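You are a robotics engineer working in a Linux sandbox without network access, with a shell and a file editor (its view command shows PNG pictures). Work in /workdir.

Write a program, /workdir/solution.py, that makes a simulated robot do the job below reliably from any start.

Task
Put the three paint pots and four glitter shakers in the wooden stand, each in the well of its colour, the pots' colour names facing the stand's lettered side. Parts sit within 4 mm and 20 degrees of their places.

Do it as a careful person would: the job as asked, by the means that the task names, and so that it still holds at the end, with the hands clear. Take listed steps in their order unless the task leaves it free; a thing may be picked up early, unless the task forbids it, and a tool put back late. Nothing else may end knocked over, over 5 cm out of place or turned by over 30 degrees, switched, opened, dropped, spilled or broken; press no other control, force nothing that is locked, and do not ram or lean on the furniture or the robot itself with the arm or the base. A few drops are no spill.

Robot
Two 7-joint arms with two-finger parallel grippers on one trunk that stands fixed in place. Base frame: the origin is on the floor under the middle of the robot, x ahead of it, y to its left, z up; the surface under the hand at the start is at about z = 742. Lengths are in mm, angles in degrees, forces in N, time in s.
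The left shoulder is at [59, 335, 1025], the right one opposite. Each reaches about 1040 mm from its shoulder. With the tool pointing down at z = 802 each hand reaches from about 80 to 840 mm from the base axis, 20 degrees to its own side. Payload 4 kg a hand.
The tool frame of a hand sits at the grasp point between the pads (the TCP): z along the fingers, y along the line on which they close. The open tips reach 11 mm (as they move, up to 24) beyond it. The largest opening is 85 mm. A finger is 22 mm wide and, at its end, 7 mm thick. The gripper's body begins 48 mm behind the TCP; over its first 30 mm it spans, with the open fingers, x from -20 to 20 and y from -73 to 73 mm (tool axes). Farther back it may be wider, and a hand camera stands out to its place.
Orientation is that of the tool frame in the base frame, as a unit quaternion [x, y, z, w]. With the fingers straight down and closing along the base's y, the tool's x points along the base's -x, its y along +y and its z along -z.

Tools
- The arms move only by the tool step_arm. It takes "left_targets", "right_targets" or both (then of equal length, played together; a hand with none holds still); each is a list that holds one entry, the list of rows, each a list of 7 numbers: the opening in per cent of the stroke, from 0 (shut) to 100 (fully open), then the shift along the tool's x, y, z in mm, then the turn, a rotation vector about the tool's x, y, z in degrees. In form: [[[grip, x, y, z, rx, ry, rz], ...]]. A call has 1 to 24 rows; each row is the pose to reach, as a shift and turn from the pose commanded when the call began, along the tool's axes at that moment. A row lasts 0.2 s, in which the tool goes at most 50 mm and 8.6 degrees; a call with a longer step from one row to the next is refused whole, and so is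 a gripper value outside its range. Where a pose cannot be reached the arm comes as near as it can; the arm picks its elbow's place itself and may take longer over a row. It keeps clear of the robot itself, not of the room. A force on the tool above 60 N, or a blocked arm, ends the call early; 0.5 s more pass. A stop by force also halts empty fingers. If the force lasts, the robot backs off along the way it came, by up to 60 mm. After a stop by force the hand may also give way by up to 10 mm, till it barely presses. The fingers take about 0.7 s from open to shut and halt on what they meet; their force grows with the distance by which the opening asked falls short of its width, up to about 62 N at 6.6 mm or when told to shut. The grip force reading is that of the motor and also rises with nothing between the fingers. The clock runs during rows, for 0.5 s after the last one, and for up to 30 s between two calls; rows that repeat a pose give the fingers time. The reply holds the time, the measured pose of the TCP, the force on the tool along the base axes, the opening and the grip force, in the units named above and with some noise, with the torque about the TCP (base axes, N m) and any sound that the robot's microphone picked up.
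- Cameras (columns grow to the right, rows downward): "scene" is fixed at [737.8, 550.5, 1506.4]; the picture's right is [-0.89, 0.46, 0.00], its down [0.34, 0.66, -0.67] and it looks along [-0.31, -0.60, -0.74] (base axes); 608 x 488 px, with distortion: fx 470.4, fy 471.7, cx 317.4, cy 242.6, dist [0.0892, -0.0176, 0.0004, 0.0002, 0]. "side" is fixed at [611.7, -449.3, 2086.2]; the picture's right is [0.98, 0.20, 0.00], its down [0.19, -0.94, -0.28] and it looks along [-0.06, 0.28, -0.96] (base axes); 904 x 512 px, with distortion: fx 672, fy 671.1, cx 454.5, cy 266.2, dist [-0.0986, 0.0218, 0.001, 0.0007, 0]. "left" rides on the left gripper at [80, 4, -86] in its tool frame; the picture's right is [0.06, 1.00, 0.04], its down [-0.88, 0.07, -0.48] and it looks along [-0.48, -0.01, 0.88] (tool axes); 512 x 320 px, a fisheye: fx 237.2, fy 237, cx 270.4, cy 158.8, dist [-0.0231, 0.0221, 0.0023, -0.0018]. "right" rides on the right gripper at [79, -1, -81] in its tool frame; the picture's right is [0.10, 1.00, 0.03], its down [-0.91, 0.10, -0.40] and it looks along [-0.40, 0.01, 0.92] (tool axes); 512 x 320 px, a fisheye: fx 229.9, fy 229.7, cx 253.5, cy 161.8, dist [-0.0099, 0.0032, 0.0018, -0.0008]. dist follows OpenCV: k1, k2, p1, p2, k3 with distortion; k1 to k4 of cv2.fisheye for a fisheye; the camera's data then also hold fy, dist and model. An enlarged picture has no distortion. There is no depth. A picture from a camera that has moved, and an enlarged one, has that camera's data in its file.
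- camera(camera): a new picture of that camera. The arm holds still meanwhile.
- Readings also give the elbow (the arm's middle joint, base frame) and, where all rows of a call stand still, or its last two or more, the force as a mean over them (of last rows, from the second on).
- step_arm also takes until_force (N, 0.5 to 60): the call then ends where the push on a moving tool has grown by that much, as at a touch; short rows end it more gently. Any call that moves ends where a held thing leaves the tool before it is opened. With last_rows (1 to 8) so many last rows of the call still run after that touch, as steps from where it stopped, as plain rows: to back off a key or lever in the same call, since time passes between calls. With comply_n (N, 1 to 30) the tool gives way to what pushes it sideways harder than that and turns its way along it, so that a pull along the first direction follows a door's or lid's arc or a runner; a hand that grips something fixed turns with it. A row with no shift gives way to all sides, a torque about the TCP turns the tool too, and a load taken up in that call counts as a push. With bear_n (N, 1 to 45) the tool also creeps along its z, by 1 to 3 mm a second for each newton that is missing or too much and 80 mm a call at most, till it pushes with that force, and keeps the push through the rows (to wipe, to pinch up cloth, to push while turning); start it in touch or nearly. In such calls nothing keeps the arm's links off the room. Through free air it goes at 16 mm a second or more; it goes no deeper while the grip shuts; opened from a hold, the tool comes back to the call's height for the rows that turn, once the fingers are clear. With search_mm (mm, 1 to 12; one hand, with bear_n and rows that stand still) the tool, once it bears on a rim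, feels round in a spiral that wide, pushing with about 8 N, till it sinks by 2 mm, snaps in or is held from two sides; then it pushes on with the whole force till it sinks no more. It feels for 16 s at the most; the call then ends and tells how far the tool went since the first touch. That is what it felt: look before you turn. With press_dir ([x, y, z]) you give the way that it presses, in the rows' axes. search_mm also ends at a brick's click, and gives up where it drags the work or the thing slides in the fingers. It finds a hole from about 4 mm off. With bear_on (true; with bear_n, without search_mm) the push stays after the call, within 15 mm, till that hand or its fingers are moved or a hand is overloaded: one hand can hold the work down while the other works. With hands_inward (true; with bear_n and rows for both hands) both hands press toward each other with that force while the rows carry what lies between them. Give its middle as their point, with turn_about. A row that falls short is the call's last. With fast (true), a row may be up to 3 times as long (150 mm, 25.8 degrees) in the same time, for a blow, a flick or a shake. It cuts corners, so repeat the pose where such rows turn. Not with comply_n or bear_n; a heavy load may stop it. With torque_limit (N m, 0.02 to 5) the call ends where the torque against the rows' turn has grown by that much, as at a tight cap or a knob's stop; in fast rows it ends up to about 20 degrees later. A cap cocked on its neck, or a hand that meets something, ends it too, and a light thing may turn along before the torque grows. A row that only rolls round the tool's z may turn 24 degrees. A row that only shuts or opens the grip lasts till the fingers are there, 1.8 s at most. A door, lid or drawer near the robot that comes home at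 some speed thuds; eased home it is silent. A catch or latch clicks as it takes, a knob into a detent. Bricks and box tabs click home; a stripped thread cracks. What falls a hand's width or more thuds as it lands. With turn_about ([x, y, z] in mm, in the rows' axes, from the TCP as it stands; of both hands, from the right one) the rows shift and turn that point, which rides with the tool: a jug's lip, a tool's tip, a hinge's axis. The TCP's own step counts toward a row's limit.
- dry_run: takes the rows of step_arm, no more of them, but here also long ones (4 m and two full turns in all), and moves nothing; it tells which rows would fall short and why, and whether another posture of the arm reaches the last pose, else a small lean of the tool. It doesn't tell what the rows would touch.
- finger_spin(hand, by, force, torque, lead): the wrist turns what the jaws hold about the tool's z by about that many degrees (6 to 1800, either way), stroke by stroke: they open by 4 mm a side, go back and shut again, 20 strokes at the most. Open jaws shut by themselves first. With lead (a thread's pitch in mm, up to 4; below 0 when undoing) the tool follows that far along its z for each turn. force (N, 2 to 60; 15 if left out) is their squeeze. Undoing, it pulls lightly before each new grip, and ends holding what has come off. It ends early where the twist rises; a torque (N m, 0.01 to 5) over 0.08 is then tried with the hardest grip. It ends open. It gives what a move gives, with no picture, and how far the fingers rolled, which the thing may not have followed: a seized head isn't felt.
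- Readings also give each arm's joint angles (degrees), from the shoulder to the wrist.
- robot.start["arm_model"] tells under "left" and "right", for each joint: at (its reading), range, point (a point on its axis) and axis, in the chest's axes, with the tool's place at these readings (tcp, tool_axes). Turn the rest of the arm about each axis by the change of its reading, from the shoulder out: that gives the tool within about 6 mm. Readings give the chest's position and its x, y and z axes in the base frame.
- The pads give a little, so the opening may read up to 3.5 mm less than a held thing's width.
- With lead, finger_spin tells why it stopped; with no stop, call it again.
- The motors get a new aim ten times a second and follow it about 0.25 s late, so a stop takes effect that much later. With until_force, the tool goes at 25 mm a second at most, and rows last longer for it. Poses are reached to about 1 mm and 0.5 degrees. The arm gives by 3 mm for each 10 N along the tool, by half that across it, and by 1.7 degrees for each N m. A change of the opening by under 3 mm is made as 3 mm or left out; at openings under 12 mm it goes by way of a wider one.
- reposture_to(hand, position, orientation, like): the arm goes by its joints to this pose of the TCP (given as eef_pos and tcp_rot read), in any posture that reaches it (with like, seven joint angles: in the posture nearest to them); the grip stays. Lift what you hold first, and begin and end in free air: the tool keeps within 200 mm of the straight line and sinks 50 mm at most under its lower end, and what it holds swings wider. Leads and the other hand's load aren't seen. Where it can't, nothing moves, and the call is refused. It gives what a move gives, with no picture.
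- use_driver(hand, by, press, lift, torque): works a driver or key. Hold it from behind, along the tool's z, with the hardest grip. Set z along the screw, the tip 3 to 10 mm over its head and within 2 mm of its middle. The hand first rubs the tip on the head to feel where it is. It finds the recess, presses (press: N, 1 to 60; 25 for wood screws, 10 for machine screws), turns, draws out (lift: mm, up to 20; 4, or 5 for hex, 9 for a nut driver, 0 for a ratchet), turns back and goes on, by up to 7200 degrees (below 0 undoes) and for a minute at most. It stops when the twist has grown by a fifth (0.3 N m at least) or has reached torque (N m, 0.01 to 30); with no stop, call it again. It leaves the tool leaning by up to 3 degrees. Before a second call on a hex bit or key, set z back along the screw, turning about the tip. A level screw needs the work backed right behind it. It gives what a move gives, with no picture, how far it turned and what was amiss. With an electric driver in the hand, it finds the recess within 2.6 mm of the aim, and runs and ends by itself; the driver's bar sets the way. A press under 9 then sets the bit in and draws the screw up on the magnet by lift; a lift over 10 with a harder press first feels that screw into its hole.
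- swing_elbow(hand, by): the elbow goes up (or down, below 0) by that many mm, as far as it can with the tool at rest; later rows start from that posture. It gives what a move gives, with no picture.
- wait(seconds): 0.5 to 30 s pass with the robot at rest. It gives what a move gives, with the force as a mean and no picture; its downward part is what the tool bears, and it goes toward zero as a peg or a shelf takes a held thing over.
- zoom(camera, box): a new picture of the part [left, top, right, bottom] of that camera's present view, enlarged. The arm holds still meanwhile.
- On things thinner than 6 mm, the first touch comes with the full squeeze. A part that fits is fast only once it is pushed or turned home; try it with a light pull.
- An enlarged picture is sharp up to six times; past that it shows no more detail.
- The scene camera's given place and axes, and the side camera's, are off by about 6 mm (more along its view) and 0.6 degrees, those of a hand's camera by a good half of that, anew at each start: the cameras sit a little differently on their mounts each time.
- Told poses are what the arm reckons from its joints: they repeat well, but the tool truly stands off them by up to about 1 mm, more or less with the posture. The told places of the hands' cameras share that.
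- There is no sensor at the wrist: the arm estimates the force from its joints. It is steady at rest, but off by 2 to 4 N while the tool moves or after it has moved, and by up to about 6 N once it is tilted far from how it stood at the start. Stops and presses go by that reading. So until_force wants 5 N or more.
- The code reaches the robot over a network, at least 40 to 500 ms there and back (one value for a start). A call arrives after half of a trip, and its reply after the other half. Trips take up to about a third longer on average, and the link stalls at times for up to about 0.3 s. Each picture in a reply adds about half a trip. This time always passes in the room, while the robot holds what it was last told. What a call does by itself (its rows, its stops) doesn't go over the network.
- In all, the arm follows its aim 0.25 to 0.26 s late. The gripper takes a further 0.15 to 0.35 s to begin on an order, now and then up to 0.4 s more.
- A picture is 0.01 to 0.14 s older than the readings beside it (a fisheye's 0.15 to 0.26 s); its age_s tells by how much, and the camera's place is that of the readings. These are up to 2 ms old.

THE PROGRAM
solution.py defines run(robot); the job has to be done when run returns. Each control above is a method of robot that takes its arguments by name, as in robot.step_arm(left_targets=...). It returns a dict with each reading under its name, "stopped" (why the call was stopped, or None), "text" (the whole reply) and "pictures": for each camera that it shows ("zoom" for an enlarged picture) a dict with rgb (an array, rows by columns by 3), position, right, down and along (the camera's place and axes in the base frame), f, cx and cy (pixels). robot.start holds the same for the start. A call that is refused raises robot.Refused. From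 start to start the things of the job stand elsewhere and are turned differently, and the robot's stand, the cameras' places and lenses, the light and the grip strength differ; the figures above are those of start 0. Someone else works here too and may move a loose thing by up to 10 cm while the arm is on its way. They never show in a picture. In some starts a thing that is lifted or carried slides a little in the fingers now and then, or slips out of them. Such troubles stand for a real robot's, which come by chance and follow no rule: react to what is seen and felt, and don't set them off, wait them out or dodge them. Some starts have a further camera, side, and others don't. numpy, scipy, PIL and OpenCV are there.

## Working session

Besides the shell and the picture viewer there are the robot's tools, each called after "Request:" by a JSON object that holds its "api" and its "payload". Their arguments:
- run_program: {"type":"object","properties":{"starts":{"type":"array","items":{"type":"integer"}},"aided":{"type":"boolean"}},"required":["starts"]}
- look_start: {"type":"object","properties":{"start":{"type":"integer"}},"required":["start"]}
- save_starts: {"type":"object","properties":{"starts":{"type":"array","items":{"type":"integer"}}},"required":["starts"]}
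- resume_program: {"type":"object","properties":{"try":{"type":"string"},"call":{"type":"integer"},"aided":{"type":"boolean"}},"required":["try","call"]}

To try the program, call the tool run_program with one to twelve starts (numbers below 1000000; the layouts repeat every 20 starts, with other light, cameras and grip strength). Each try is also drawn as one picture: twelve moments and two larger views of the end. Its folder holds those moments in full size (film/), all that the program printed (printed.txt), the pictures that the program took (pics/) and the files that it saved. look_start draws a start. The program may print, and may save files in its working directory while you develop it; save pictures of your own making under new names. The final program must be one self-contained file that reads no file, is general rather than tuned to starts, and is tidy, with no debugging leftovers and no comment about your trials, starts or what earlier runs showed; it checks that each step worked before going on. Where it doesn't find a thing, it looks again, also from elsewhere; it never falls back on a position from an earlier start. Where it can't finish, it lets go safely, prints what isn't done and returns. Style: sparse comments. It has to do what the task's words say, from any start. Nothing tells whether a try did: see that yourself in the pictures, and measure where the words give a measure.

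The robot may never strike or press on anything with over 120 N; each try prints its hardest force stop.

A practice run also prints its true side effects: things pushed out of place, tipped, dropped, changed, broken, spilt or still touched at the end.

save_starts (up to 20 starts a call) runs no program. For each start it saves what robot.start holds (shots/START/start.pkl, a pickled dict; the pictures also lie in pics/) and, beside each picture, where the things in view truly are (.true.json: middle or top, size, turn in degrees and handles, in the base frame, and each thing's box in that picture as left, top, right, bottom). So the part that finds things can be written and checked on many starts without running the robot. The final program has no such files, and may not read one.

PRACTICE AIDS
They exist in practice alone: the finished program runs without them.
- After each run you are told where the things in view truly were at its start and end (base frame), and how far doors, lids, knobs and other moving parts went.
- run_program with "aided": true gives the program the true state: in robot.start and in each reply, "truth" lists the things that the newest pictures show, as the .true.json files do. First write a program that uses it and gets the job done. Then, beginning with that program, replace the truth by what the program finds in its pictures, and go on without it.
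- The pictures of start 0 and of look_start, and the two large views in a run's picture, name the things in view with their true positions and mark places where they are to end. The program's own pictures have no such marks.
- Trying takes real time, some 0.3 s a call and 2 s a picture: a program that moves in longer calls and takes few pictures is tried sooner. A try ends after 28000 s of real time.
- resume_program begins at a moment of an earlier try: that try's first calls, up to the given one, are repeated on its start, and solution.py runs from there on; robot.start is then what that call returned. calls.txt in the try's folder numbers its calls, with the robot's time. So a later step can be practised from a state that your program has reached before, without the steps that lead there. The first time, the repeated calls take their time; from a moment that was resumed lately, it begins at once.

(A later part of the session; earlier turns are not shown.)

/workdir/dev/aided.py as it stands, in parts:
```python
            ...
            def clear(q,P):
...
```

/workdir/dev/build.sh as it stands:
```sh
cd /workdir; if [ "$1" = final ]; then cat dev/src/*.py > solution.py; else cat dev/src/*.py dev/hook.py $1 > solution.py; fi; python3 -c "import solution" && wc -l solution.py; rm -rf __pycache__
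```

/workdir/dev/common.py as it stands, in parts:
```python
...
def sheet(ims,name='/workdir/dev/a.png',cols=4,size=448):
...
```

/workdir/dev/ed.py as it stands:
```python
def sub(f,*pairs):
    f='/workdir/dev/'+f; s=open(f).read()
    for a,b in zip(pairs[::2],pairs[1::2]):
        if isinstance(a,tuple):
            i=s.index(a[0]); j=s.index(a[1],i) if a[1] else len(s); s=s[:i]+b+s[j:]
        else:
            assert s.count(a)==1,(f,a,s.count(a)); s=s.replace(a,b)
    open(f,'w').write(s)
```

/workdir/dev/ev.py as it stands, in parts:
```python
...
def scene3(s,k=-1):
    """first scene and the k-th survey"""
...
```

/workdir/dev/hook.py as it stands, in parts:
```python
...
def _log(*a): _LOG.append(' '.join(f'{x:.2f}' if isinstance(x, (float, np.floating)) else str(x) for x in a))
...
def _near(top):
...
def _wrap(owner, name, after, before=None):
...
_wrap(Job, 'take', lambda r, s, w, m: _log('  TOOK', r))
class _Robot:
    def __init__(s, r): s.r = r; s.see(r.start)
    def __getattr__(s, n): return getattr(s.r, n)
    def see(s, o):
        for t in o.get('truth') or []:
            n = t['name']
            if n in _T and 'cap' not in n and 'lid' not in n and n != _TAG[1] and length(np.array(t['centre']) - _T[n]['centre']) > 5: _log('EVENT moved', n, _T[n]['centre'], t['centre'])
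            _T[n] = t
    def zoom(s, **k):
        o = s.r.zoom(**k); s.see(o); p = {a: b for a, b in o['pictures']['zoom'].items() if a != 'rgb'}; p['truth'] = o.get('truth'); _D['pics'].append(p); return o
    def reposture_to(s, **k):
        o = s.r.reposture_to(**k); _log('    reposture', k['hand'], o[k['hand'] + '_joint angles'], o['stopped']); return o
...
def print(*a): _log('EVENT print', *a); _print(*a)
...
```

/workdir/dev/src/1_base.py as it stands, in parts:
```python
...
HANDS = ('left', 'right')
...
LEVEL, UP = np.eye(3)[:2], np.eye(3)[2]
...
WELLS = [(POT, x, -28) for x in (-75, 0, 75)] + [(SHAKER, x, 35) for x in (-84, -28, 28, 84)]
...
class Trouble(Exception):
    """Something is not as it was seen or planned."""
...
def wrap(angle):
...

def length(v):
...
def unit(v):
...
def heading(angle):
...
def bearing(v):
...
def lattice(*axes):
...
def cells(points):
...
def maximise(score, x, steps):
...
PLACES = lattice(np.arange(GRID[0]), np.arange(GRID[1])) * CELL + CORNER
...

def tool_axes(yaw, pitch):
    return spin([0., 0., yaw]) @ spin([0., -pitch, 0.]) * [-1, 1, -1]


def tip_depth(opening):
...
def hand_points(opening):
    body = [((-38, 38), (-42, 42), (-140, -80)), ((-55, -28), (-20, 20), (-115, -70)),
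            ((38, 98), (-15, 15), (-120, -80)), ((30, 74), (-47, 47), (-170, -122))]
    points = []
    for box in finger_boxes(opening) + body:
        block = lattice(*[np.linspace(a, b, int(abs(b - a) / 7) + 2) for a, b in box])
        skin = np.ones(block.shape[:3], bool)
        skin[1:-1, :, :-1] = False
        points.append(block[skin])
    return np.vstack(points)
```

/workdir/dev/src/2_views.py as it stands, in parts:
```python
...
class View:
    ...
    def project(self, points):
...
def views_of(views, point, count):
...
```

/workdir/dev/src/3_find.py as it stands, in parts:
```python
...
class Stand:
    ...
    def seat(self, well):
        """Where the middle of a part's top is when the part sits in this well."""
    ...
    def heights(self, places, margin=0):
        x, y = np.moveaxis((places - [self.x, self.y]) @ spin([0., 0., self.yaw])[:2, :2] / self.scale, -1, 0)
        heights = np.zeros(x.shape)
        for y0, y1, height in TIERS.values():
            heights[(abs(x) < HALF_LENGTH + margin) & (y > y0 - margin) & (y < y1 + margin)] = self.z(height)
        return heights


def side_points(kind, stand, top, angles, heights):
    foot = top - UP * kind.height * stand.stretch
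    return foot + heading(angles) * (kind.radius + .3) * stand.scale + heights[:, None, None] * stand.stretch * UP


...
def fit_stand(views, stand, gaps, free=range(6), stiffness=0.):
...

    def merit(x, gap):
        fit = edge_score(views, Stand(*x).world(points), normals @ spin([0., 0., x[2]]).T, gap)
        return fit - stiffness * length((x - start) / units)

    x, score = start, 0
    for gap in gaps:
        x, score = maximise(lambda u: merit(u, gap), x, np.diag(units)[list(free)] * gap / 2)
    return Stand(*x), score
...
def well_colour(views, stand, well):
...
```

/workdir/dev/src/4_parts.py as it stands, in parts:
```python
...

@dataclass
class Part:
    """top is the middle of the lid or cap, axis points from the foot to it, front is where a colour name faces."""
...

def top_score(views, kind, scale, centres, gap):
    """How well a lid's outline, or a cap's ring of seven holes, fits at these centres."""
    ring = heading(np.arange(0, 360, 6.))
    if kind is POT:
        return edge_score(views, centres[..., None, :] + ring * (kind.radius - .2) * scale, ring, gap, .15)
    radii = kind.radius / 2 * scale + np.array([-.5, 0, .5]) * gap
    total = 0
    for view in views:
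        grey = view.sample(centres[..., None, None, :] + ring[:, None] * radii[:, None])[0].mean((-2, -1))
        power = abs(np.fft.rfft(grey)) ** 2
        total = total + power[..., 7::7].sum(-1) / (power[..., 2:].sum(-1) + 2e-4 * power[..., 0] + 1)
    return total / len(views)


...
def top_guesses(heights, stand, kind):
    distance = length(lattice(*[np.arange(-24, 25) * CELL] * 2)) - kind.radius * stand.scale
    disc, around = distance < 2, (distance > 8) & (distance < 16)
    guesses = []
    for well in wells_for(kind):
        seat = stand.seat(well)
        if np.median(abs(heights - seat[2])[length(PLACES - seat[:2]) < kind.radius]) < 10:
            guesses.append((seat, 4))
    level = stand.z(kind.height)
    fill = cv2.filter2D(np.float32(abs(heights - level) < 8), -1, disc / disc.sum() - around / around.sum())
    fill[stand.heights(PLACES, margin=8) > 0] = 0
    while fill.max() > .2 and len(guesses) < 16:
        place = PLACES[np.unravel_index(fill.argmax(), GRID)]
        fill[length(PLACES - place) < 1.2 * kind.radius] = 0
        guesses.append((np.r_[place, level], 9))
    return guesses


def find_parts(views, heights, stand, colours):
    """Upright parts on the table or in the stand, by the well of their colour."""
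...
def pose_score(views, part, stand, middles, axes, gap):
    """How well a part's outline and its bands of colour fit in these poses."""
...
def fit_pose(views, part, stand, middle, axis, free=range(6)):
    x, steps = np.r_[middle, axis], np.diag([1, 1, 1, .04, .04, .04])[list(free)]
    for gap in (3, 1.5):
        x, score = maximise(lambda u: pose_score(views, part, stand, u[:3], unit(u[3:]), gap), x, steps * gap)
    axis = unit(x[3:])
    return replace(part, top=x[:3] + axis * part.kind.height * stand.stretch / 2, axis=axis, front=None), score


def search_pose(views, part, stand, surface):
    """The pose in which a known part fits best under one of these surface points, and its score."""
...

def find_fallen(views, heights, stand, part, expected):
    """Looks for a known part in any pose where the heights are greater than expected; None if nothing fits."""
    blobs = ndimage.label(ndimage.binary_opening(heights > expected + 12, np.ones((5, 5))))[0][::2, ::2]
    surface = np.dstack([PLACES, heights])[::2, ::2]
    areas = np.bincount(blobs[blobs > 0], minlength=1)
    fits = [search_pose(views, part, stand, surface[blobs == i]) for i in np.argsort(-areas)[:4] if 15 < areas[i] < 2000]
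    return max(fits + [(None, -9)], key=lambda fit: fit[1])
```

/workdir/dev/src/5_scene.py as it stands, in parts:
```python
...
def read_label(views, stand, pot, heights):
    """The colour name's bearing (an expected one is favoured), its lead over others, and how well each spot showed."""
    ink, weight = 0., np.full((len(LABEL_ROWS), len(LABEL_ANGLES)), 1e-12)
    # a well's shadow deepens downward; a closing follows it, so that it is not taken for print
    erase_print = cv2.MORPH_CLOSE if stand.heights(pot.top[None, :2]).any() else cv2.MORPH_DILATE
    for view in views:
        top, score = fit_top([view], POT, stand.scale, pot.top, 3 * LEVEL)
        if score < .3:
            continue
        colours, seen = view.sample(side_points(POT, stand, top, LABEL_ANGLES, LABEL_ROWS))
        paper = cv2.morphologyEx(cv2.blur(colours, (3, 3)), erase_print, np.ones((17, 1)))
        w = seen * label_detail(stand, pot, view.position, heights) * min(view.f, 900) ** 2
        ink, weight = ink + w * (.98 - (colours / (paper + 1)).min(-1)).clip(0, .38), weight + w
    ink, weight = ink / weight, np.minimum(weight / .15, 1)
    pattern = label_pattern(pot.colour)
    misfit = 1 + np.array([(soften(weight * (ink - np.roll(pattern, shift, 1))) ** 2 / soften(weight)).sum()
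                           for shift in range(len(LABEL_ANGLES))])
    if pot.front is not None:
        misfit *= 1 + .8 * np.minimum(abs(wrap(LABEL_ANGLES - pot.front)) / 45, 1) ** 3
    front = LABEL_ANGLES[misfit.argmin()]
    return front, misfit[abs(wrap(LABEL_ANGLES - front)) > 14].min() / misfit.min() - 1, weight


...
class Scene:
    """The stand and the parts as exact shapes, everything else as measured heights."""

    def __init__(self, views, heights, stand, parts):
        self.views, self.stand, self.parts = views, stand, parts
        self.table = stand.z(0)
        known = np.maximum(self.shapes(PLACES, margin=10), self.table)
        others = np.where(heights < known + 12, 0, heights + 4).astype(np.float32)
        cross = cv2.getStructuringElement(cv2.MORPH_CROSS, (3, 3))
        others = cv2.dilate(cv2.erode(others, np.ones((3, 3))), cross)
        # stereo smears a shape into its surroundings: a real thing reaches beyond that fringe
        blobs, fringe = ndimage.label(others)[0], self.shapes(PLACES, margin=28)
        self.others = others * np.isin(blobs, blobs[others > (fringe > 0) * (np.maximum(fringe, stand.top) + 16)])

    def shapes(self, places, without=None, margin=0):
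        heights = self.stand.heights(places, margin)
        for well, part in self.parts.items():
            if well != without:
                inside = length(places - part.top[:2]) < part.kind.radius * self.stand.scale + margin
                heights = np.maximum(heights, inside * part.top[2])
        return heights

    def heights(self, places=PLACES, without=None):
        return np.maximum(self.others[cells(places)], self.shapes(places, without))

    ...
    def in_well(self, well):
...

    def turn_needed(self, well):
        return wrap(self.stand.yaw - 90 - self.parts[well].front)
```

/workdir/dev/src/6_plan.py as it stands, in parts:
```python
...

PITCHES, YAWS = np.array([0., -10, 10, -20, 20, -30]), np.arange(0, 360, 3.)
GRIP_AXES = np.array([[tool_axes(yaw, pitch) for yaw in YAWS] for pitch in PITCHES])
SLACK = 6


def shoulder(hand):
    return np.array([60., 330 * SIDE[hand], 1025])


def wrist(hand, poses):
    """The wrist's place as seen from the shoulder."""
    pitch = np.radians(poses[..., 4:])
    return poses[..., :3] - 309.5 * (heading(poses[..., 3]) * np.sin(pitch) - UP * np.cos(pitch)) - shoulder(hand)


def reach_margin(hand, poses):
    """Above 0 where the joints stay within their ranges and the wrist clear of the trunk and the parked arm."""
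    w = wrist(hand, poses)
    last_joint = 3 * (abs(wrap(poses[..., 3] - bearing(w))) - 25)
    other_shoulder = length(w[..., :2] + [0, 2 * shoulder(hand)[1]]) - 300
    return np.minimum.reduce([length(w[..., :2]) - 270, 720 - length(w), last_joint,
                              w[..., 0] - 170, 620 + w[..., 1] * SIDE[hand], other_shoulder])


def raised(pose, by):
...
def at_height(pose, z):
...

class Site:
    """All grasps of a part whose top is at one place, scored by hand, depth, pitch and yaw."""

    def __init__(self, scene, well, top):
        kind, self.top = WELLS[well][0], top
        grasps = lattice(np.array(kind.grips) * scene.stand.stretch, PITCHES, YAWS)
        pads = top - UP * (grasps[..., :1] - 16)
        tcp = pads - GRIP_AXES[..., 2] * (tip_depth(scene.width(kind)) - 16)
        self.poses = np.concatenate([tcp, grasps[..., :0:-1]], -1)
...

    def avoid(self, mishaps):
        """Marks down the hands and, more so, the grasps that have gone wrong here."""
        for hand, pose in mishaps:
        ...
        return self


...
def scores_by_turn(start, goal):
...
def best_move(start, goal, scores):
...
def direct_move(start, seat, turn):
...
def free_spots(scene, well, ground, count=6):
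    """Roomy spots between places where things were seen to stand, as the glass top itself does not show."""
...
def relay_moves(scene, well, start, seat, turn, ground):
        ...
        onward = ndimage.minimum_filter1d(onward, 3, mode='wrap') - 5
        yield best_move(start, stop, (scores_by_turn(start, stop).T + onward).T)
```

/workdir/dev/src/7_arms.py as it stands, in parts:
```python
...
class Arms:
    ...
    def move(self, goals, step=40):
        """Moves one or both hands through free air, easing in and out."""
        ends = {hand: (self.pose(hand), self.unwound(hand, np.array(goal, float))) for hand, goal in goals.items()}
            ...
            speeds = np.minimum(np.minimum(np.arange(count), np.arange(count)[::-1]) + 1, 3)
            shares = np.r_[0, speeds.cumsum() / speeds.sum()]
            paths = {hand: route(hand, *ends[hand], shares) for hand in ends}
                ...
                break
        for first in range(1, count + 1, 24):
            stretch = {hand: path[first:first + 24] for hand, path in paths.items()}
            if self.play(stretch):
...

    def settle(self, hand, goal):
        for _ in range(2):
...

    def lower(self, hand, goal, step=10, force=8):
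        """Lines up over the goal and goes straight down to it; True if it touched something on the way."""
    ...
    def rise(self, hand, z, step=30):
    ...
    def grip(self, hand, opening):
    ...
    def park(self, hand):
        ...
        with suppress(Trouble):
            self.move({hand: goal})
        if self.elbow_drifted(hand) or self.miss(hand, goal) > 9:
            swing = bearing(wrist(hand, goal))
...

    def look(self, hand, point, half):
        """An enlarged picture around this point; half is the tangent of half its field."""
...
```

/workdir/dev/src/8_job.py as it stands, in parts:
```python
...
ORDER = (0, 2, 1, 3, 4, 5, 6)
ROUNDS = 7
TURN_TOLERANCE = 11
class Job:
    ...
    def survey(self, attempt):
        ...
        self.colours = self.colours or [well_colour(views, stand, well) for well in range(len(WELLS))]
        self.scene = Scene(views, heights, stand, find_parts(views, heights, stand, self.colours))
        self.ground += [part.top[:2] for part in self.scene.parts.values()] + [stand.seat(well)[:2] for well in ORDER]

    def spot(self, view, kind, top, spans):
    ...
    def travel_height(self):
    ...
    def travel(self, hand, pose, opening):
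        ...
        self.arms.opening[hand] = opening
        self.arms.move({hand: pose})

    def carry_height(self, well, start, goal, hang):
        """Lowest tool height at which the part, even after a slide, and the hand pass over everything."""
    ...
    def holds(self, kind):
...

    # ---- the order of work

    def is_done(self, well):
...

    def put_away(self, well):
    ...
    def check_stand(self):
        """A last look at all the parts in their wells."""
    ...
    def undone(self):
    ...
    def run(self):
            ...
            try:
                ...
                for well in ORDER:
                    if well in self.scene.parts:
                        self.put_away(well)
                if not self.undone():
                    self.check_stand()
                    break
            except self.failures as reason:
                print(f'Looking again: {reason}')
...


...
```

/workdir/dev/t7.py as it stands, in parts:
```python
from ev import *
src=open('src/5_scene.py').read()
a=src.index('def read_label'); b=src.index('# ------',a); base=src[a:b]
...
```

```bash
cd /workdir/dev; cp -r src src_bak1; python3 - <<'E'
from ed import sub
sub('src/1_base.py',
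'''def tool_axes(yaw, pitch):''','''def pointing(yaw, pitch):
    p = np.radians(pitch)[..., None]
    return heading(yaw) * np.sin(p) - UP * np.cos(p)


def tool_axes(yaw, pitch):''',
'''    return np.vstack(points)

''','''    return np.vstack(points)


WRIST_POINTS = (heading(np.arange(0, 360, 15.)) * 66 - UP * np.arange(185, 380, 14)[:, None, None]).reshape(-1, 3)

''')
sub('src/4_parts.py',
"< kind.radius]) < 10:","< kind.radius]) < 16:",
"np.float32(abs(heights - level) < 8)","np.float32(abs(heights - level + 4) < 15)",
('def find_fallen',''),'''def find_fallen(views, heights, stand, parts, last):
    """Parts that have left their places since the last scene and no longer stand upright."""
    settled = {well: part for well, part in parts.items() if length(part.top - stand.seat(well)) < 6
               or well in last.parts and length(part.top - last.parts[well].top) < 6}
    fallen, surface = {}, np.dstack([PLACES, heights])[::2, ::2]
    for well in last.known.keys() - settled:
        expected = np.maximum(last.clutter, shape_heights(stand, {**settled, **fallen}.values(), PLACES, 6))
        blobs = ndimage.label(ndimage.binary_opening(heights > expected + 12, np.ones((5, 5))))[0][::2, ::2]
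        areas = np.bincount(blobs[blobs > 0], minlength=1)
        fits = [search_pose(views, last.known[well], stand, surface[blobs == i])
                for i in np.argsort(-areas)[:5] if 15 < areas[i] < 2000]
        part, score = max(fits, key=lambda fit: fit[1], default=(None, 0))
        if score > POSE_FITS and (well not in parts or part.axis[2] < .97):
            fallen[well] = part
    return fallen


''',
'''@dataclass
class Part:''','''POSE_FITS = .4


@dataclass
class Part:''',
'''def top_score(''','''def shape_heights(stand, parts, places, margin=0):
    heights = stand.heights(places, margin)
    for part in parts:
        radius, lean = part.kind.radius * stand.scale, length(part.axis[:2])
        for down in np.linspace(10 * lean, part.kind.height * stand.stretch - 10 * lean, 1 + 5 * (lean > 0)):
            x, y, z = part.top - part.axis * down
            heights = np.maximum(heights, (length(places - [x, y]) < radius + margin) * (z + radius * lean))
    return heights


def top_score(''')
sub('src/5_scene.py',
'''    def __init__(self, views, heights, stand, parts):''','''    def __init__(self, views, heights, stand, parts, last=None):''',
('''
    def shapes(self''','''    def heights(self, places=PLACES'''),'''        # how the parts and their surroundings looked at first, to find a part again after a fall
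        self.known = {**parts, **last.known} if last else dict(parts)
        self.clutter = last.clutter if last else np.maximum(ndimage.maximum_filter(self.others, 5), self.table + 6)

    def shapes(self, places, without=None, margin=0):
        return shape_heights(self.stand, [p for well, p in self.parts.items() if well != without], places, margin)

''',
'''    def turn_needed(''','''    def astray(self, well):
        """Whether a part is tipped, or on the stand but not in its well."""
        part = self.parts[well]
        return part.axis[2] < 1 or self.stand.covers(part.top) and not self.in_well(well)

    def blocked(self, well):
        place, radius = self.stand.seat(well)[None, :2], WELLS[well][0].radius
        return self.shapes(place, well, radius)[0] > self.stand.heights(place, radius)[0]

    def turn_needed(''',
"stand.heights(pot.top[None, :2]).any()","stand.covers(pot.top)")
sub('src/3_find.py','''        return heights


def side_points''','''        return heights

    def covers(self, point):
        return self.heights(point[None, :2]).any()


def side_points''')
sub('src/6_plan.py',
('PITCHES, YAWS =','def shoulder'),'''PITCHES, YAWS = np.array([0., -10, 10, -20, 20, -30]), np.arange(0, 360, 3.)
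STEEP = 32
SLACK = 6
UPPER_ARM, FOREARM, HAND = 421, 314, 309.5


''',
('''    pitch = np.radians(poses[..., 4:])''','def reach_margin'),'''    return poses[..., :3] - HAND * pointing(poses[..., 3], poses[..., 4]) - shoulder(hand)


def wrist_margin(w, yaw, pitch):
    """Above 0 where a steeply pitched hand neither straightens the wrist nor bends or rolls it to its stops."""
    cosine = (length(w) ** 2 + FOREARM ** 2 - UPPER_ARM ** 2) / (2 * FOREARM * length(w))
    forearm = pointing(bearing(w), np.degrees(np.arccos(-unit(w)[..., 2]) - np.arccos(cosine.clip(-1, 1))))
    x, y, z = ((forearm * a).sum(-1) for a in (pointing(yaw, pitch - 90), heading(yaw + 90), pointing(yaw, pitch)))
    bend, roll = np.degrees([np.arctan2(np.hypot(x, y), z), np.arctan2(abs(y), x)])
    return np.minimum.reduce([3 * (112 - bend), 3 * (168 - roll), 300 * np.maximum(abs(y) - .3, .7 - z),
                              660 - length(w[..., :2])])


''',
'''    return np.minimum.reduce([length(w[..., :2]) - 270, 720 - length(w), last_joint,''',
'''    steep = np.where(abs(poses[..., 4]) > STEEP, wrist_margin(w, poses[..., 3], poses[..., 4]), np.inf)
    return np.minimum.reduce([length(w[..., :2]) - 270, 720 - length(w), last_joint, steep,''',
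('class Site:','    def avoid'),'''def grasp_poses(scene, kind, top, axis):
    """Grasps by depth, pitch and yaw. With an axis, those for righting: by the finger tips, at any pitch to it."""
    if axis is None:
        axis, bite, grasps = UP, 16, lattice(np.array(kind.grips) * scene.stand.stretch - 16, PITCHES, YAWS)
    else:
        bite, grasps = 6, lattice(np.array([.4, .6, .2]) * kind.height, np.arange(-145, 146, 10), YAWS)
    depth, pitch, yaw = np.moveaxis(grasps, -1, 0)
    pitch = wrap(pitch - np.degrees(np.arctan2(heading(yaw) @ axis, axis[2])))
    tcp = top - axis * depth[..., None] - pointing(yaw, pitch) * (tip_depth(scene.width(kind)) - bite)
    cost = (pitch + 2) ** 2 / 150 + .5 * abs(depth - depth[0])
    cost[(abs(heading(yaw + 90) @ axis) > .05) | (abs(pitch) > 66)] = np.inf
    return np.concatenate([tcp, np.stack([yaw, pitch], -1)], -1), cost


class Site:
    """All grasps of a part whose top is at one place, scored by hand, depth, pitch and yaw."""

    def __init__(self, scene, well, top, axis=None):
        kind, self.top = WELLS[well][0], top
        self.poses, cost = grasp_poses(scene, kind, top, axis)
        margin = np.array([np.minimum(reach_margin(h, self.poses), reach_margin(h, raised(self.poses, 170)))
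                           for h in HANDS])

        half, hand = 190, hand_points(scene.width(kind) + SLACK)
        heights = scene.heights(top[:2] + lattice(*[np.arange(-half, half + 1)] * 2), without=well)
        free = np.array([cv2.distanceTransform(np.uint8(heights < z), cv2.DIST_L2, 5).clip(0, 30)
                         for z in scene.table + np.arange(0, 220, 2)])
        self.room, heights = np.zeros(cost.shape), scene.heights(without=well)
        for i in zip(*np.nonzero(np.isfinite(cost) & (margin > 0).any(0))):
            tcp, axes = self.poses[i][:3], tool_axes(*self.poses[i][3:])
            points = hand @ axes.T + tcp - [*top[:2] - half - .5, scene.table + 3]
            arm = WRIST_POINTS @ axes.T + tcp
            if points[:, 2].min() > -1 and (heights[cells(arm)] < arm[:, 2]).all():
                x, y, z = points.clip(0, [2 * half, 2 * half, 219]).astype(int).T
                self.room[i] = free[z // 2, x, y].min() - .5

        cost = cost + 40 / (self.room + 1) + np.maximum(60 - margin, 0) / 30
        self.scores = np.where((margin > 0) & (self.room > 1.4), -cost, -np.inf)

''',
'''        yield best_move(start, stop, (scores_by_turn(start, stop).T + onward).T)

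''','''        yield best_move(start, stop, (scores_by_turn(start, stop).T + onward).T)


def righting_moves(scene, well, start, ground):
    """Moves that stand a stray part up at a free spot; failing that, moves that lay it down so that one will do."""
    kind = WELLS[well][0]
    ends = [Site(scene, well, np.r_[spot, scene.stand.z(kind.height)], UP) for spot in free_spots(scene, well, ground)]
    moves = [direct_move(start, end, None) for end in ends]
    for end, axis in itertools.product(ends, heading(np.arange(0, 360, 45.))):
        if max(move.score for move in moves) < -65:
            stop = Site(scene, well, np.r_[end.top[:2], scene.table + kind.radius] + axis * kind.height / 2, axis)
            moves.append(direct_move(start, stop, None))
            moves[-1].score += direct_move(stop, end, None).score - 20
    return moves

''')
sub('src/7_arms.py',
'''            shares = np.r_[0, speeds.cumsum() / speeds.sum()]''','''            shares = np.r_[0, speeds.cumsum() / speeds.sum(), 1, 1]''',
'''        """Moves one or both hands through free air, easing in and out."""''','''        """Moves one or both hands through free air, easing in and out, and lets them come to rest."""''',
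"for first in range(1, count + 1, 24):\n            stretch","for first in range(1, len(shares), 24):\n            stretch",
'''    def settle(self''','''    def travel(self, hand, goal, step=40):
        """A steeply pitched hand goes by way of upright poses, so that its wrist does not wind up."""
        for pose in (self.pose(hand), goal):
            if abs(pose[4]) > STEEP:
                self.move({hand: np.r_[(wrist(hand, pose) + shoulder(hand))[:2], pose[2:4], 0]}, step)
        self.move({hand: goal}, step)

    def settle(self''',
'''            self.move({hand: goal})
        if self.elbow''','''            self.travel(hand, goal)
        if self.elbow''')
sub('src/8_job.py',
'ROUNDS = 7','ROUNDS = 10',
'''        self.scene = Scene(views, heights, stand, find_parts(views, heights, stand, self.colours))
        self.ground += [part.top[:2] for part in self.scene.parts.values()] + [stand.seat(well)[:2] for well in ORDER]
''','''        parts = find_parts(views, heights, stand, self.colours)
        if self.scene:
            parts.update(find_fallen(views, heights, stand, parts, self.scene))
        self.scene = Scene(views, heights, stand, parts, self.scene)
        self.ground = self.ground or [part.top[:2] for part in parts.values()] + [stand.seat(w)[:2] for w in ORDER]
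''',
'''        self.arms.move({hand: pose})

    def carry_height''','''        self.arms.travel(hand, pose)

    def carry_height''',
'''    # ---- the order of work
''','''    def set_upright(self, well):
        """Takes a stray part to a free spot, where the next survey will find it; False if no grasp is clear."""
        arms, scene, part = self.arms, self.scene, self.scene.parts[well]
        start = Site(scene, well, part.top, part.axis).avoid(self.mishaps)
        move = max(righting_moves(scene, well, start, self.ground), key=lambda m: m.score, default=None)
        if not move or not np.isfinite(move.score):
            return False
        hand, width, height = move.hand, scene.width(part.kind), self.travel_height() + 40
        self.travel(hand, at_height(move.pick, height), width + SLACK + np.clip(move.room - 3, 0, 10))
        self.attempted = [(hand, move.pick)]
        middle = part.top - part.axis * part.kind.height * scene.stand.stretch / 2
        for gap in (70, 0):
            seen, score = fit_pose([arms.look(hand, middle, .5)], part, scene.stand, middle, part.axis, (0, 1))
            if score < POSE_FITS / 2 or length(seen.top - part.top) > 9:
                raise Trouble(f'the {part.kind.name} is not where it was')
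            if arms.lower(hand, raised(move.pick + np.r_[seen.top - part.top, 0, 0], gap)) and gap:
                raise Trouble('the hand met something on its way down')
        try:
            if arms.pose(hand)[2] > move.pick[2] + 5:
                raise Trouble('the hand met something on its way down')
            arms.grip(hand, 0)
            if not self.holds(part.kind):
                raise Trouble(f'the fingers did not close on the {part.kind.name}')
            arms.rise(hand, height, step=20)
            arms.travel(hand, at_height(move.place, height), step=30)
        finally:
            if arms.opening[hand] == 0 and self.holds(part.kind):
                arms.lower(hand, at_height(arms.pose(hand), scene.table), step=4)
            arms.grip(hand, width + SLACK)
        arms.rise(hand, arms.pose(hand)[2] + 60, step=15)
        return True

    # ---- the order of work
''',
'''                    if well in self.scene.parts:
                        self.put_away(well)
                if not self.undone():
                    self.check_stand()
                    break
''','''                    if well in self.scene.parts and not (self.scene.astray(well) or self.scene.blocked(well)):
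                        self.put_away(well)
                if not self.undone():
                    self.check_stand()
                    break
                for well in self.scene.parts:
                    if self.scene.astray(well) and self.set_upright(well):
                        break
''')
E
sh build.sh; cat > t24.py <<'E'
from ev import *
for s in map(int,sys.argv[1:]):
    sc,V,H,st,T,T0=scene3(s,1); col=[well_colour(sc.views,sc.stand,w) for w in range(7)]
    t0=time.time(); P=find_parts(V,H,st,col); print(s,{w:p.top.round() for w,p in P.items()}); F=find_fallen(V,H,st,P,sc); P.update(F); sn=Scene(V,H,st,P,sc); print('time',time.time()-t0)
    ground=[p.top[:2] for p in sc.parts.values()]+[st.seat(w)[:2] for w in ORDER]
    for w,p in sc.parts.items():
        n=min([n for n in T0 if n.startswith('pot of') or n.endswith('shaker')],key=lambda n:length(p.top[:2]-T0[n]['centre'][:2]),default=None); t=T.get(n,{'centre':[0,0,0]})
        if w not in P: print('  ',w,n,'missing',t['centre']); continue
        q=P[w]; mid=q.top-q.axis*p.kind.height*st.stretch/2
        print('  ',w,n,mid.round(),(mid-t['centre']).round(),round(np.degrees(np.arccos(q.axis[2]))),round(bearing(q.axis)),'astray' if sn.astray(w) else '','blocked' if sn.blocked(w) else '')
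        if sn.astray(w):
            t0=time.time(); M=righting_moves(sn,w,Site(sn,w,q.top,q.axis),ground); m=max(M,key=lambda m:m.score); print('       ',len(M),m.hand,m.pick.round(),m.place.round(),m.room,round(m.score,1),round(time.time()-t0))
E
rm -f sc_8213.pkl; python3 t24.py 6210 8213 300 301 306 311
```

```text
1397 solution.py
6210 {0: array([440.,  79., 795.]), 1: array([454.,   6., 795.]), 2: array([469., -68., 795.]), 3: array([498., 101., 837.]), 4: array([509.,  45., 837.]), 6: array([ 280., -243.,  812.])}
time 16.40518307685852
   0 None [440.  79. 769.] [440.  79. 769.] 0 0  
   1 None [454.   6. 769.] [454.   6. 769.] 0 0  
   2 None [469. -68. 769.] [469. -68. 769.] 0 0  
   3 None [498. 101. 799.] [498. 101. 799.] 0 0  
   4 None [509.  45. 799.] [509.  45. 799.] 0 0  
   5 None [278.   1. 750.] [278.   1. 750.] 91 121 astray 
        7 right [275.   6. 767. 303.  -4.] [ 300. -138.  769.  180.   -5.] 29.5 -57.8 3
   6 None [ 280. -243.  774.] [ 280. -243.  774.] 0 0  
8213 {0: array([427.,  38., 800.]), 1: array([443., -34., 800.]), 2: array([ 459., -108.,  800.]), 3: array([486.,  61., 842.]), 4: array([ 406., -511.,  816.]), 5: array([539., 430., 816.]), 6: array([ 404., -192.,  816.])}
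time 5.919765472412109
   0 None [427.  38. 774.] [427.  38. 774.] 0 0  
   1 None [443. -34. 774.] [443. -34. 774.] 0 0  
   2 None [ 459. -108.  774.] [ 459. -108.  774.] 0 0  
   3 None [486.  61. 804.] [486.  61. 804.] 0 0  
   4 None [ 406. -511.  778.] [ 406. -511.  778.] 0 0  
   5 None [539. 430. 778.] [539. 430. 778.] 0 0  
   6 None [ 404. -192.  778.] [ 404. -192.  778.] 0 0  
300 {0: array([ 559., -125.,  802.]), 1: array([628., 185., 794.]), 2: array([563., 198., 794.]), 3: array([615., -44., 844.]), 5: array([ 622., -157.,  844.])}
time 64.98944044113159
   0 pot of red paint [ 556. -130.  780.] [-2.  1. -0.] 19 63 astray 
        54 left [ 563. -129.  773.    0. -154.] [ 419. -180.  762.    0. -145.] 0.0 -inf 21
   1 pot of white paint [621. 180. 793.] [-7. -5. 26.] 42 -135 astray blocked
        6 left [613. 171. 817.  48.   7.] [ 417. -174.  794.   51.  -35.] 10.5 -23.2 5
   2 pot of purple paint [563. 198. 768.] [-0.  1.  1.] 0 0  
   3 teal glitter shaker [615. -44. 806.] [ 0.  1. -1.] 0 0  
   4 gold glitter shaker [543. 335. 755.] [-1.  0. -3.] 89 -140 astray 
        6 left [532. 326. 771.  42.  24.] [ 419. -245.  795.   72.  -65.] 24.272096633911133 -34.0 5
   5 pink glitter shaker [ 622. -157.  806.] [-0.  1. -1.] 0 0  
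   6 black glitter shaker [ 720. -283.  755.] [-2.  1. -3.] 86 142 astray 
        54 left [ 730. -278.  765.    0.  -60.] [ 422. -180.  773.    0. -145.] 0.0 -inf 21
301 {1: array([ 479., -115.,  796.]), 2: array([691.,  95., 796.]), 6: array([460., -54., 820.])}
time 91.77811527252197
   0 pot of red paint [506. -22. 773.] [-2. -1.  1.] 85 -154 astray 
        6 left [507. -22. 784.  27.  20.] [626. 401. 769. 108. -65.] 3.5 -50.9 6
   1 pot of white paint [ 483. -114.  773.] [-1.  2.  1.] 87 -72 astray 
        6 right [ 488. -127.  783.  111.   42.] [ 510. -241.  784.  102.  -45.] 29.5 -28.1 5
   2 pot of purple paint [690.  94. 773.] [ 0. -2.  1.] 92 -91 astray 
        54 left [690.  89. 785.   0.  -1.] [ 503.  100.  764.    0. -145.] 0.0 -inf 27
   3 teal glitter shaker [695. 156. 758.] [ 2. -0.  0.] 89 -29 astray 
        54 left [687. 152. 748.   0. 126.] [ 506.  100.  775.    0. -145.] 0.0 -inf 27
   4 pink glitter shaker [653. 259. 759.] [ 0. -1.  1.] 90 -88 astray 
        9 left [654. 253. 776. 270.   5.] [496. 106. 777.  90.   5.] 28.0906982421875 -57.3 7
   5 gold glitter shaker [ 501. -378.  760.] [ 0. -0.  2.] 95 -45 astray 
        21 right [ 502. -379.  776.  138.  -20.] [ 436. -238.  776.   90.  -25.] 5.696899890899658 -64.6 13
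   6 black glitter shaker [460. -54. 782.] [1. 0. 1.] 0 0  
306 {0: array([696., 249., 785.]), 1: array([ 428., -149.,  785.])}
time 90.48689842224121
   0 pot of red paint [696. 249. 758.] [-0. -1.  1.] 0 0  
   1 pot of white paint [ 427. -150.  763.] [-3. -1.  1.] 85 19 astray blocked
        6 right [ 437. -147.  775.  201.   20.] [ 459. -470.  769.  267.  -65.] 11.08759880065918 -35.5 5
   2 pot of purple paint [495. -56. 775.] [-0. -0. -0.] 37 -143 astray 
        6 right [488. -61. 791. 213. -22.] [ 399. -272.  776.  213.   15.] 17.075197219848633 -8.2 5
   3 teal glitter shaker [627. 324. 749.] [-1.  1.  1.] 90 -38 astray 
        6 left [640. 314. 765. 141.  25.] [ 396. -339.  787.   69.  -65.] 23.278295516967773 -36.3 5
   4 gold glitter shaker [ 523. -359.  748.] [-1.  1.  0.] 94 2 astray 
        54 right [ 512. -359.  766.  183.  -11.] [ 390. -342.  765.   90.  -15.] 1.6968998908996582 -85.4 25
   5 pink glitter shaker [ 549. -267.  748.] [ 1.  1. -0.] 92 -30 astray 
        54 right [ 537. -260.  764.  150.  -23.] [ 460. -443.  764.   90.  -25.] 1.5 -90.8 25
   6 black glitter shaker [ 543. -209.  748.] [1. 0. 0.] 93 8 astray 
        54 right [ 544. -209.  764.  189.  -22.] [ 460. -458.  764.   90.  -25.] 1.6968998908996582 -73.8 25
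311 {0: array([497.,  35., 751.]), 1: array([484., -34., 751.]), 2: array([ 473., -105.,  751.]), 4: array([549., -17., 792.]), 5: array([539., -70., 792.])}
time 29.482073545455933
   0 pot of red paint [497.  35. 726.] [-1. -1.  2.] 0 0  
   1 pot of white paint [484. -34. 726.] [-1. -0.  2.] 0 0  
   2 pot of purple paint [ 473. -105.  726.] [-1. -1.  2.] 0 0  
   3 pink glitter shaker [384.  -8. 709.] [ 0. -2.  1.] 89 131 astray 
        6 right [376.   2. 725. 309.  24.] [435. 225. 743. 288. -65.] 29.5 -35.0 4
   4 gold glitter shaker [549. -17. 755.] [-0. -0.  1.] 0 0  
   5 teal glitter shaker [539. -70. 755.] [-1. -1.  1.] 0 0  
   6 black glitter shaker [ 512. -143.  755.] [-1. -1.  0.] 95 -113 astray 
        6 right [ 504. -163.  763.   69.   60.] [396.  88. 750. 306. -35.] 4.696899890899658 -41.8 4
```

```bash
cd /workdir/dev; cat > t25.py <<'E'
from ev import *
sc,V,H,st,T,T0=scene3(300,1); c=np.array(T['pot of white paint']['centre'],float); print(T['pot of white paint'])
p=sc.parts[1]; near=views_of(V,c,8)
for a in (UP,-UP): q,s=fit_pose(near,p,st,c,a); print(q.top,q.axis,s)
a=pointing(np.array(45.),np.array(42.))*-1; print(fit_pose(near,p,st,np.array([621.,180,793]),a)[1])
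ims=[]
for v in near[:7]:
    o=v.project(c)-75; ims.append(cv2.warpAffine(v.rgb,np.float32([[2,0,-2*o[0]],[0,2,-2*o[1]]]),(300,300),flags=cv2.INTER_CUBIC))
i,j=cells(c); ims.append(cv2.applyColorMap(np.uint8(np.clip((H-st.z(0)+10)*2.2,0,255)),cv2.COLORMAP_TURBO)[i-50:i+50,j-50:j+50][::-1,::-1,::-1])
sheet(ims,cols=4,size=300)
sn=Scene(V,H,st,{}); sn.others*=0
for top,ax in ((np.r_[435,225,st.z(78)],UP),(np.r_[360,21,st.z(16)],heading(131.))):
    S=Site(sn,3,top,ax); print(dict(zip(range(-145,146,10),S.scores.max((0,1,3)).round().tolist())))
E
python3 t25.py
```

```text
{'name': 'pot of white paint', 'centre': [628.0, 185.0, 767.0], 'size': [60.0, 60.0, 50.0], 'yaw': -106.0, 'tilt': 0, 'foot_top_z': [742.0, 792.0]}
[627.81 183.75 793.59] [-0.01 -0.06  1.  ] 0.7592693947861436
[629.36 186.07 751.69] [ 0.07  0.03 -1.  ] 0.304879282069942
0.7798985001956003
{-145: -inf, -135: -inf, -125: -inf, -115: -inf, -105: -inf, -95: -inf, -85: -inf, -75: -inf, -65: -28.0, -55: -20.0, -45: -14.0, -35: -9.0, -25: -5.0, -15: -2.0, -5: -1.0, 5: -2.0, 15: -3.0, 25: -6.0, 35: -10.0, 45: -16.0, 55: -23.0, 65: -39.0, 75: -inf, 85: -inf, 95: -inf, 105: -inf, 115: -inf, 125: -inf, 135: -inf, 145: -inf}
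{-145: -21.0, -135: -14.0, -125: -9.0, -115: -5.0, -105: -2.0, -95: -1.0, -85: -2.0, -75: -3.0, -65: -7.0, -55: -inf, -45: -inf, -35: -inf, -25: -inf, -15: -inf, -5: -inf, 5: -inf, 15: -inf, 25: -inf, 35: -inf, 45: -inf, 55: -inf, 65: -5.0, 75: -2.0, 85: -1.0, 95: -2.0, 105: -3.0, 115: -6.0, 125: -11.0, 135: -16.0, 145: -inf}
```

View /workdir/dev/a.png

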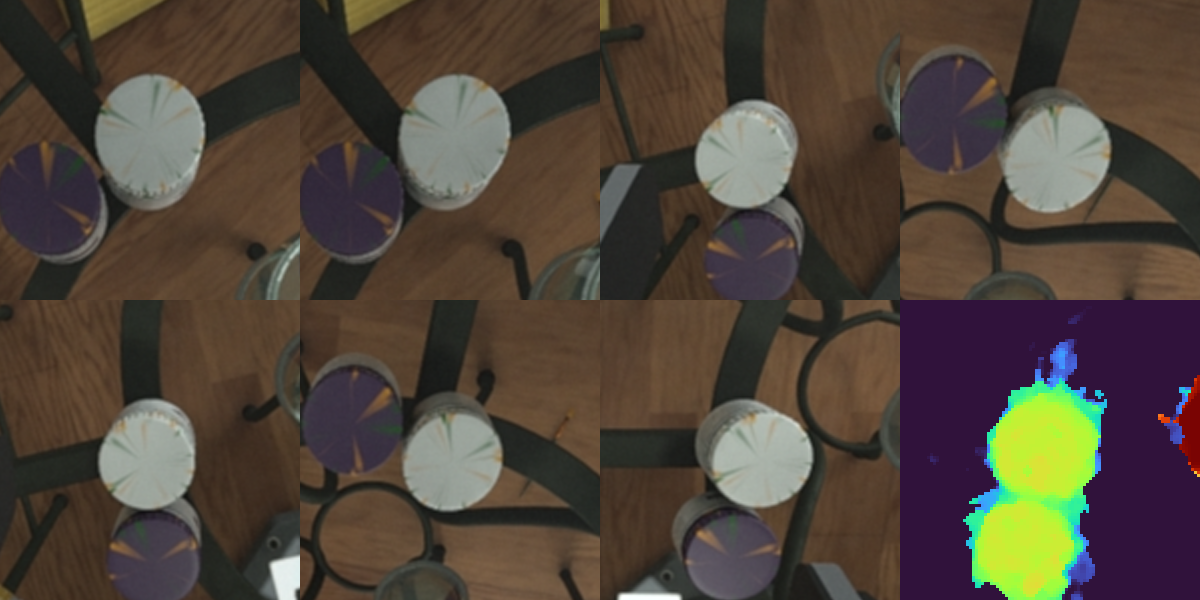

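```bash
cd /workdir/dev; python3 - <<'E'
from ed import sub
sub('src/4_parts.py',
'''    x, steps = np.r_[middle, axis], np.diag([1, 1, 1, .04, .04, .04])[list(free)]
    for gap in (3, 1.5):
        x, score = maximise(lambda u: pose_score(views, part, stand, u[:3], unit(u[3:]), gap), x, steps * gap)
''','''    def merit(x, gap):
        return pose_score(views, part, stand, x[:3], unit(x[3:]), gap) - ((x[2] - middle[2]) / 30) ** 2

    x, steps = np.r_[middle, axis], np.diag([1, 1, 1, .04, .04, .04])[list(free)]
    for gap in (3, 1.5):
        x, score = maximise(lambda u: merit(u, gap), x, steps * gap)
''')
sub('hook.py',"class _Robot:",'''_wrap(globals(), 'find_fallen', lambda r, *a: [_log('EVENT FALLEN', w, p.top, np.degrees(np.arccos(p.axis[2])), bearing(p.axis), _near(p.top - p.axis * p.kind.height / 2)[2]) for w, p in r.items()])
def _fp(r, *a):
    if sys._getframe(2).f_code.co_name != '<genexpr>': _log('EVENT POSE', len(_D['pics']) - 1, r[0].top - a[1].top, r[1], r[0].top - r[0].axis * r[0].kind.height / 2, (_near(a[3])[2] or {}).get('centre'))
_wrap(globals(), 'fit_pose', _fp)
def _rm(r, s, w, *a):
    m = max(r, key=lambda m: m.score); _TAG[1] = _near(m.pick[:3])[0]; _log('EVENT RIGHT', w, m.hand, m.pick, m.place, m.room, m.score)
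_wrap(globals(), 'righting_moves', _rm)
class _Robot:''')
E
cat > drop2.py <<'E'


# ======== drop test
_rng = np.random.default_rng(); _DROP = [None]; _WHICH = {int(_rng.integers(0, 3)), *map(int, _rng.choice([3, 4, 5, 6], 2, replace=False))}
def _step(s, **k):
    for h in HANDS:
        rows = k.get(h + '_targets', [[]])[0]
        if _DROP[0] is not None and len(rows) > 3 and rows[0][0] == 0:
            for r in rows[_DROP[0]:]: r[0] = 100
            _DROP[0] = None if _DROP[0] < len(rows) else _DROP[0] - len(rows)
    return s.r.step_arm(**k)
_Robot.step_arm = _step
def _arm(s, well, m):
    if well in _WHICH: _WHICH.remove(well); _DROP[0] = int(_rng.integers(7, 15)); _log('EVENT drop', well, _DROP[0])
_wrap(Job, 'transfer', None, _arm)
E
sh build.sh dev/drop2.py; python3 t24.py 300 | head -5
```

```text
1422 solution.py
300 {0: array([ 559., -125.,  802.]), 1: array([628., 185., 794.]), 2: array([563., 198., 794.]), 3: array([615., -44., 844.]), 5: array([ 622., -157.,  844.])}
time 64.50026845932007
   0 pot of red paint [ 556. -130.  780.] [-2.  1. -0.] 19 63 astray 
        54 left [ 563. -129.  773.    0. -154.] [ 419. -180.  762.    0. -145.] 0.0 -inf 22
   1 pot of white paint [623. 180. 784.] [-5. -5. 17.] 52 -132 astray blocked
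```

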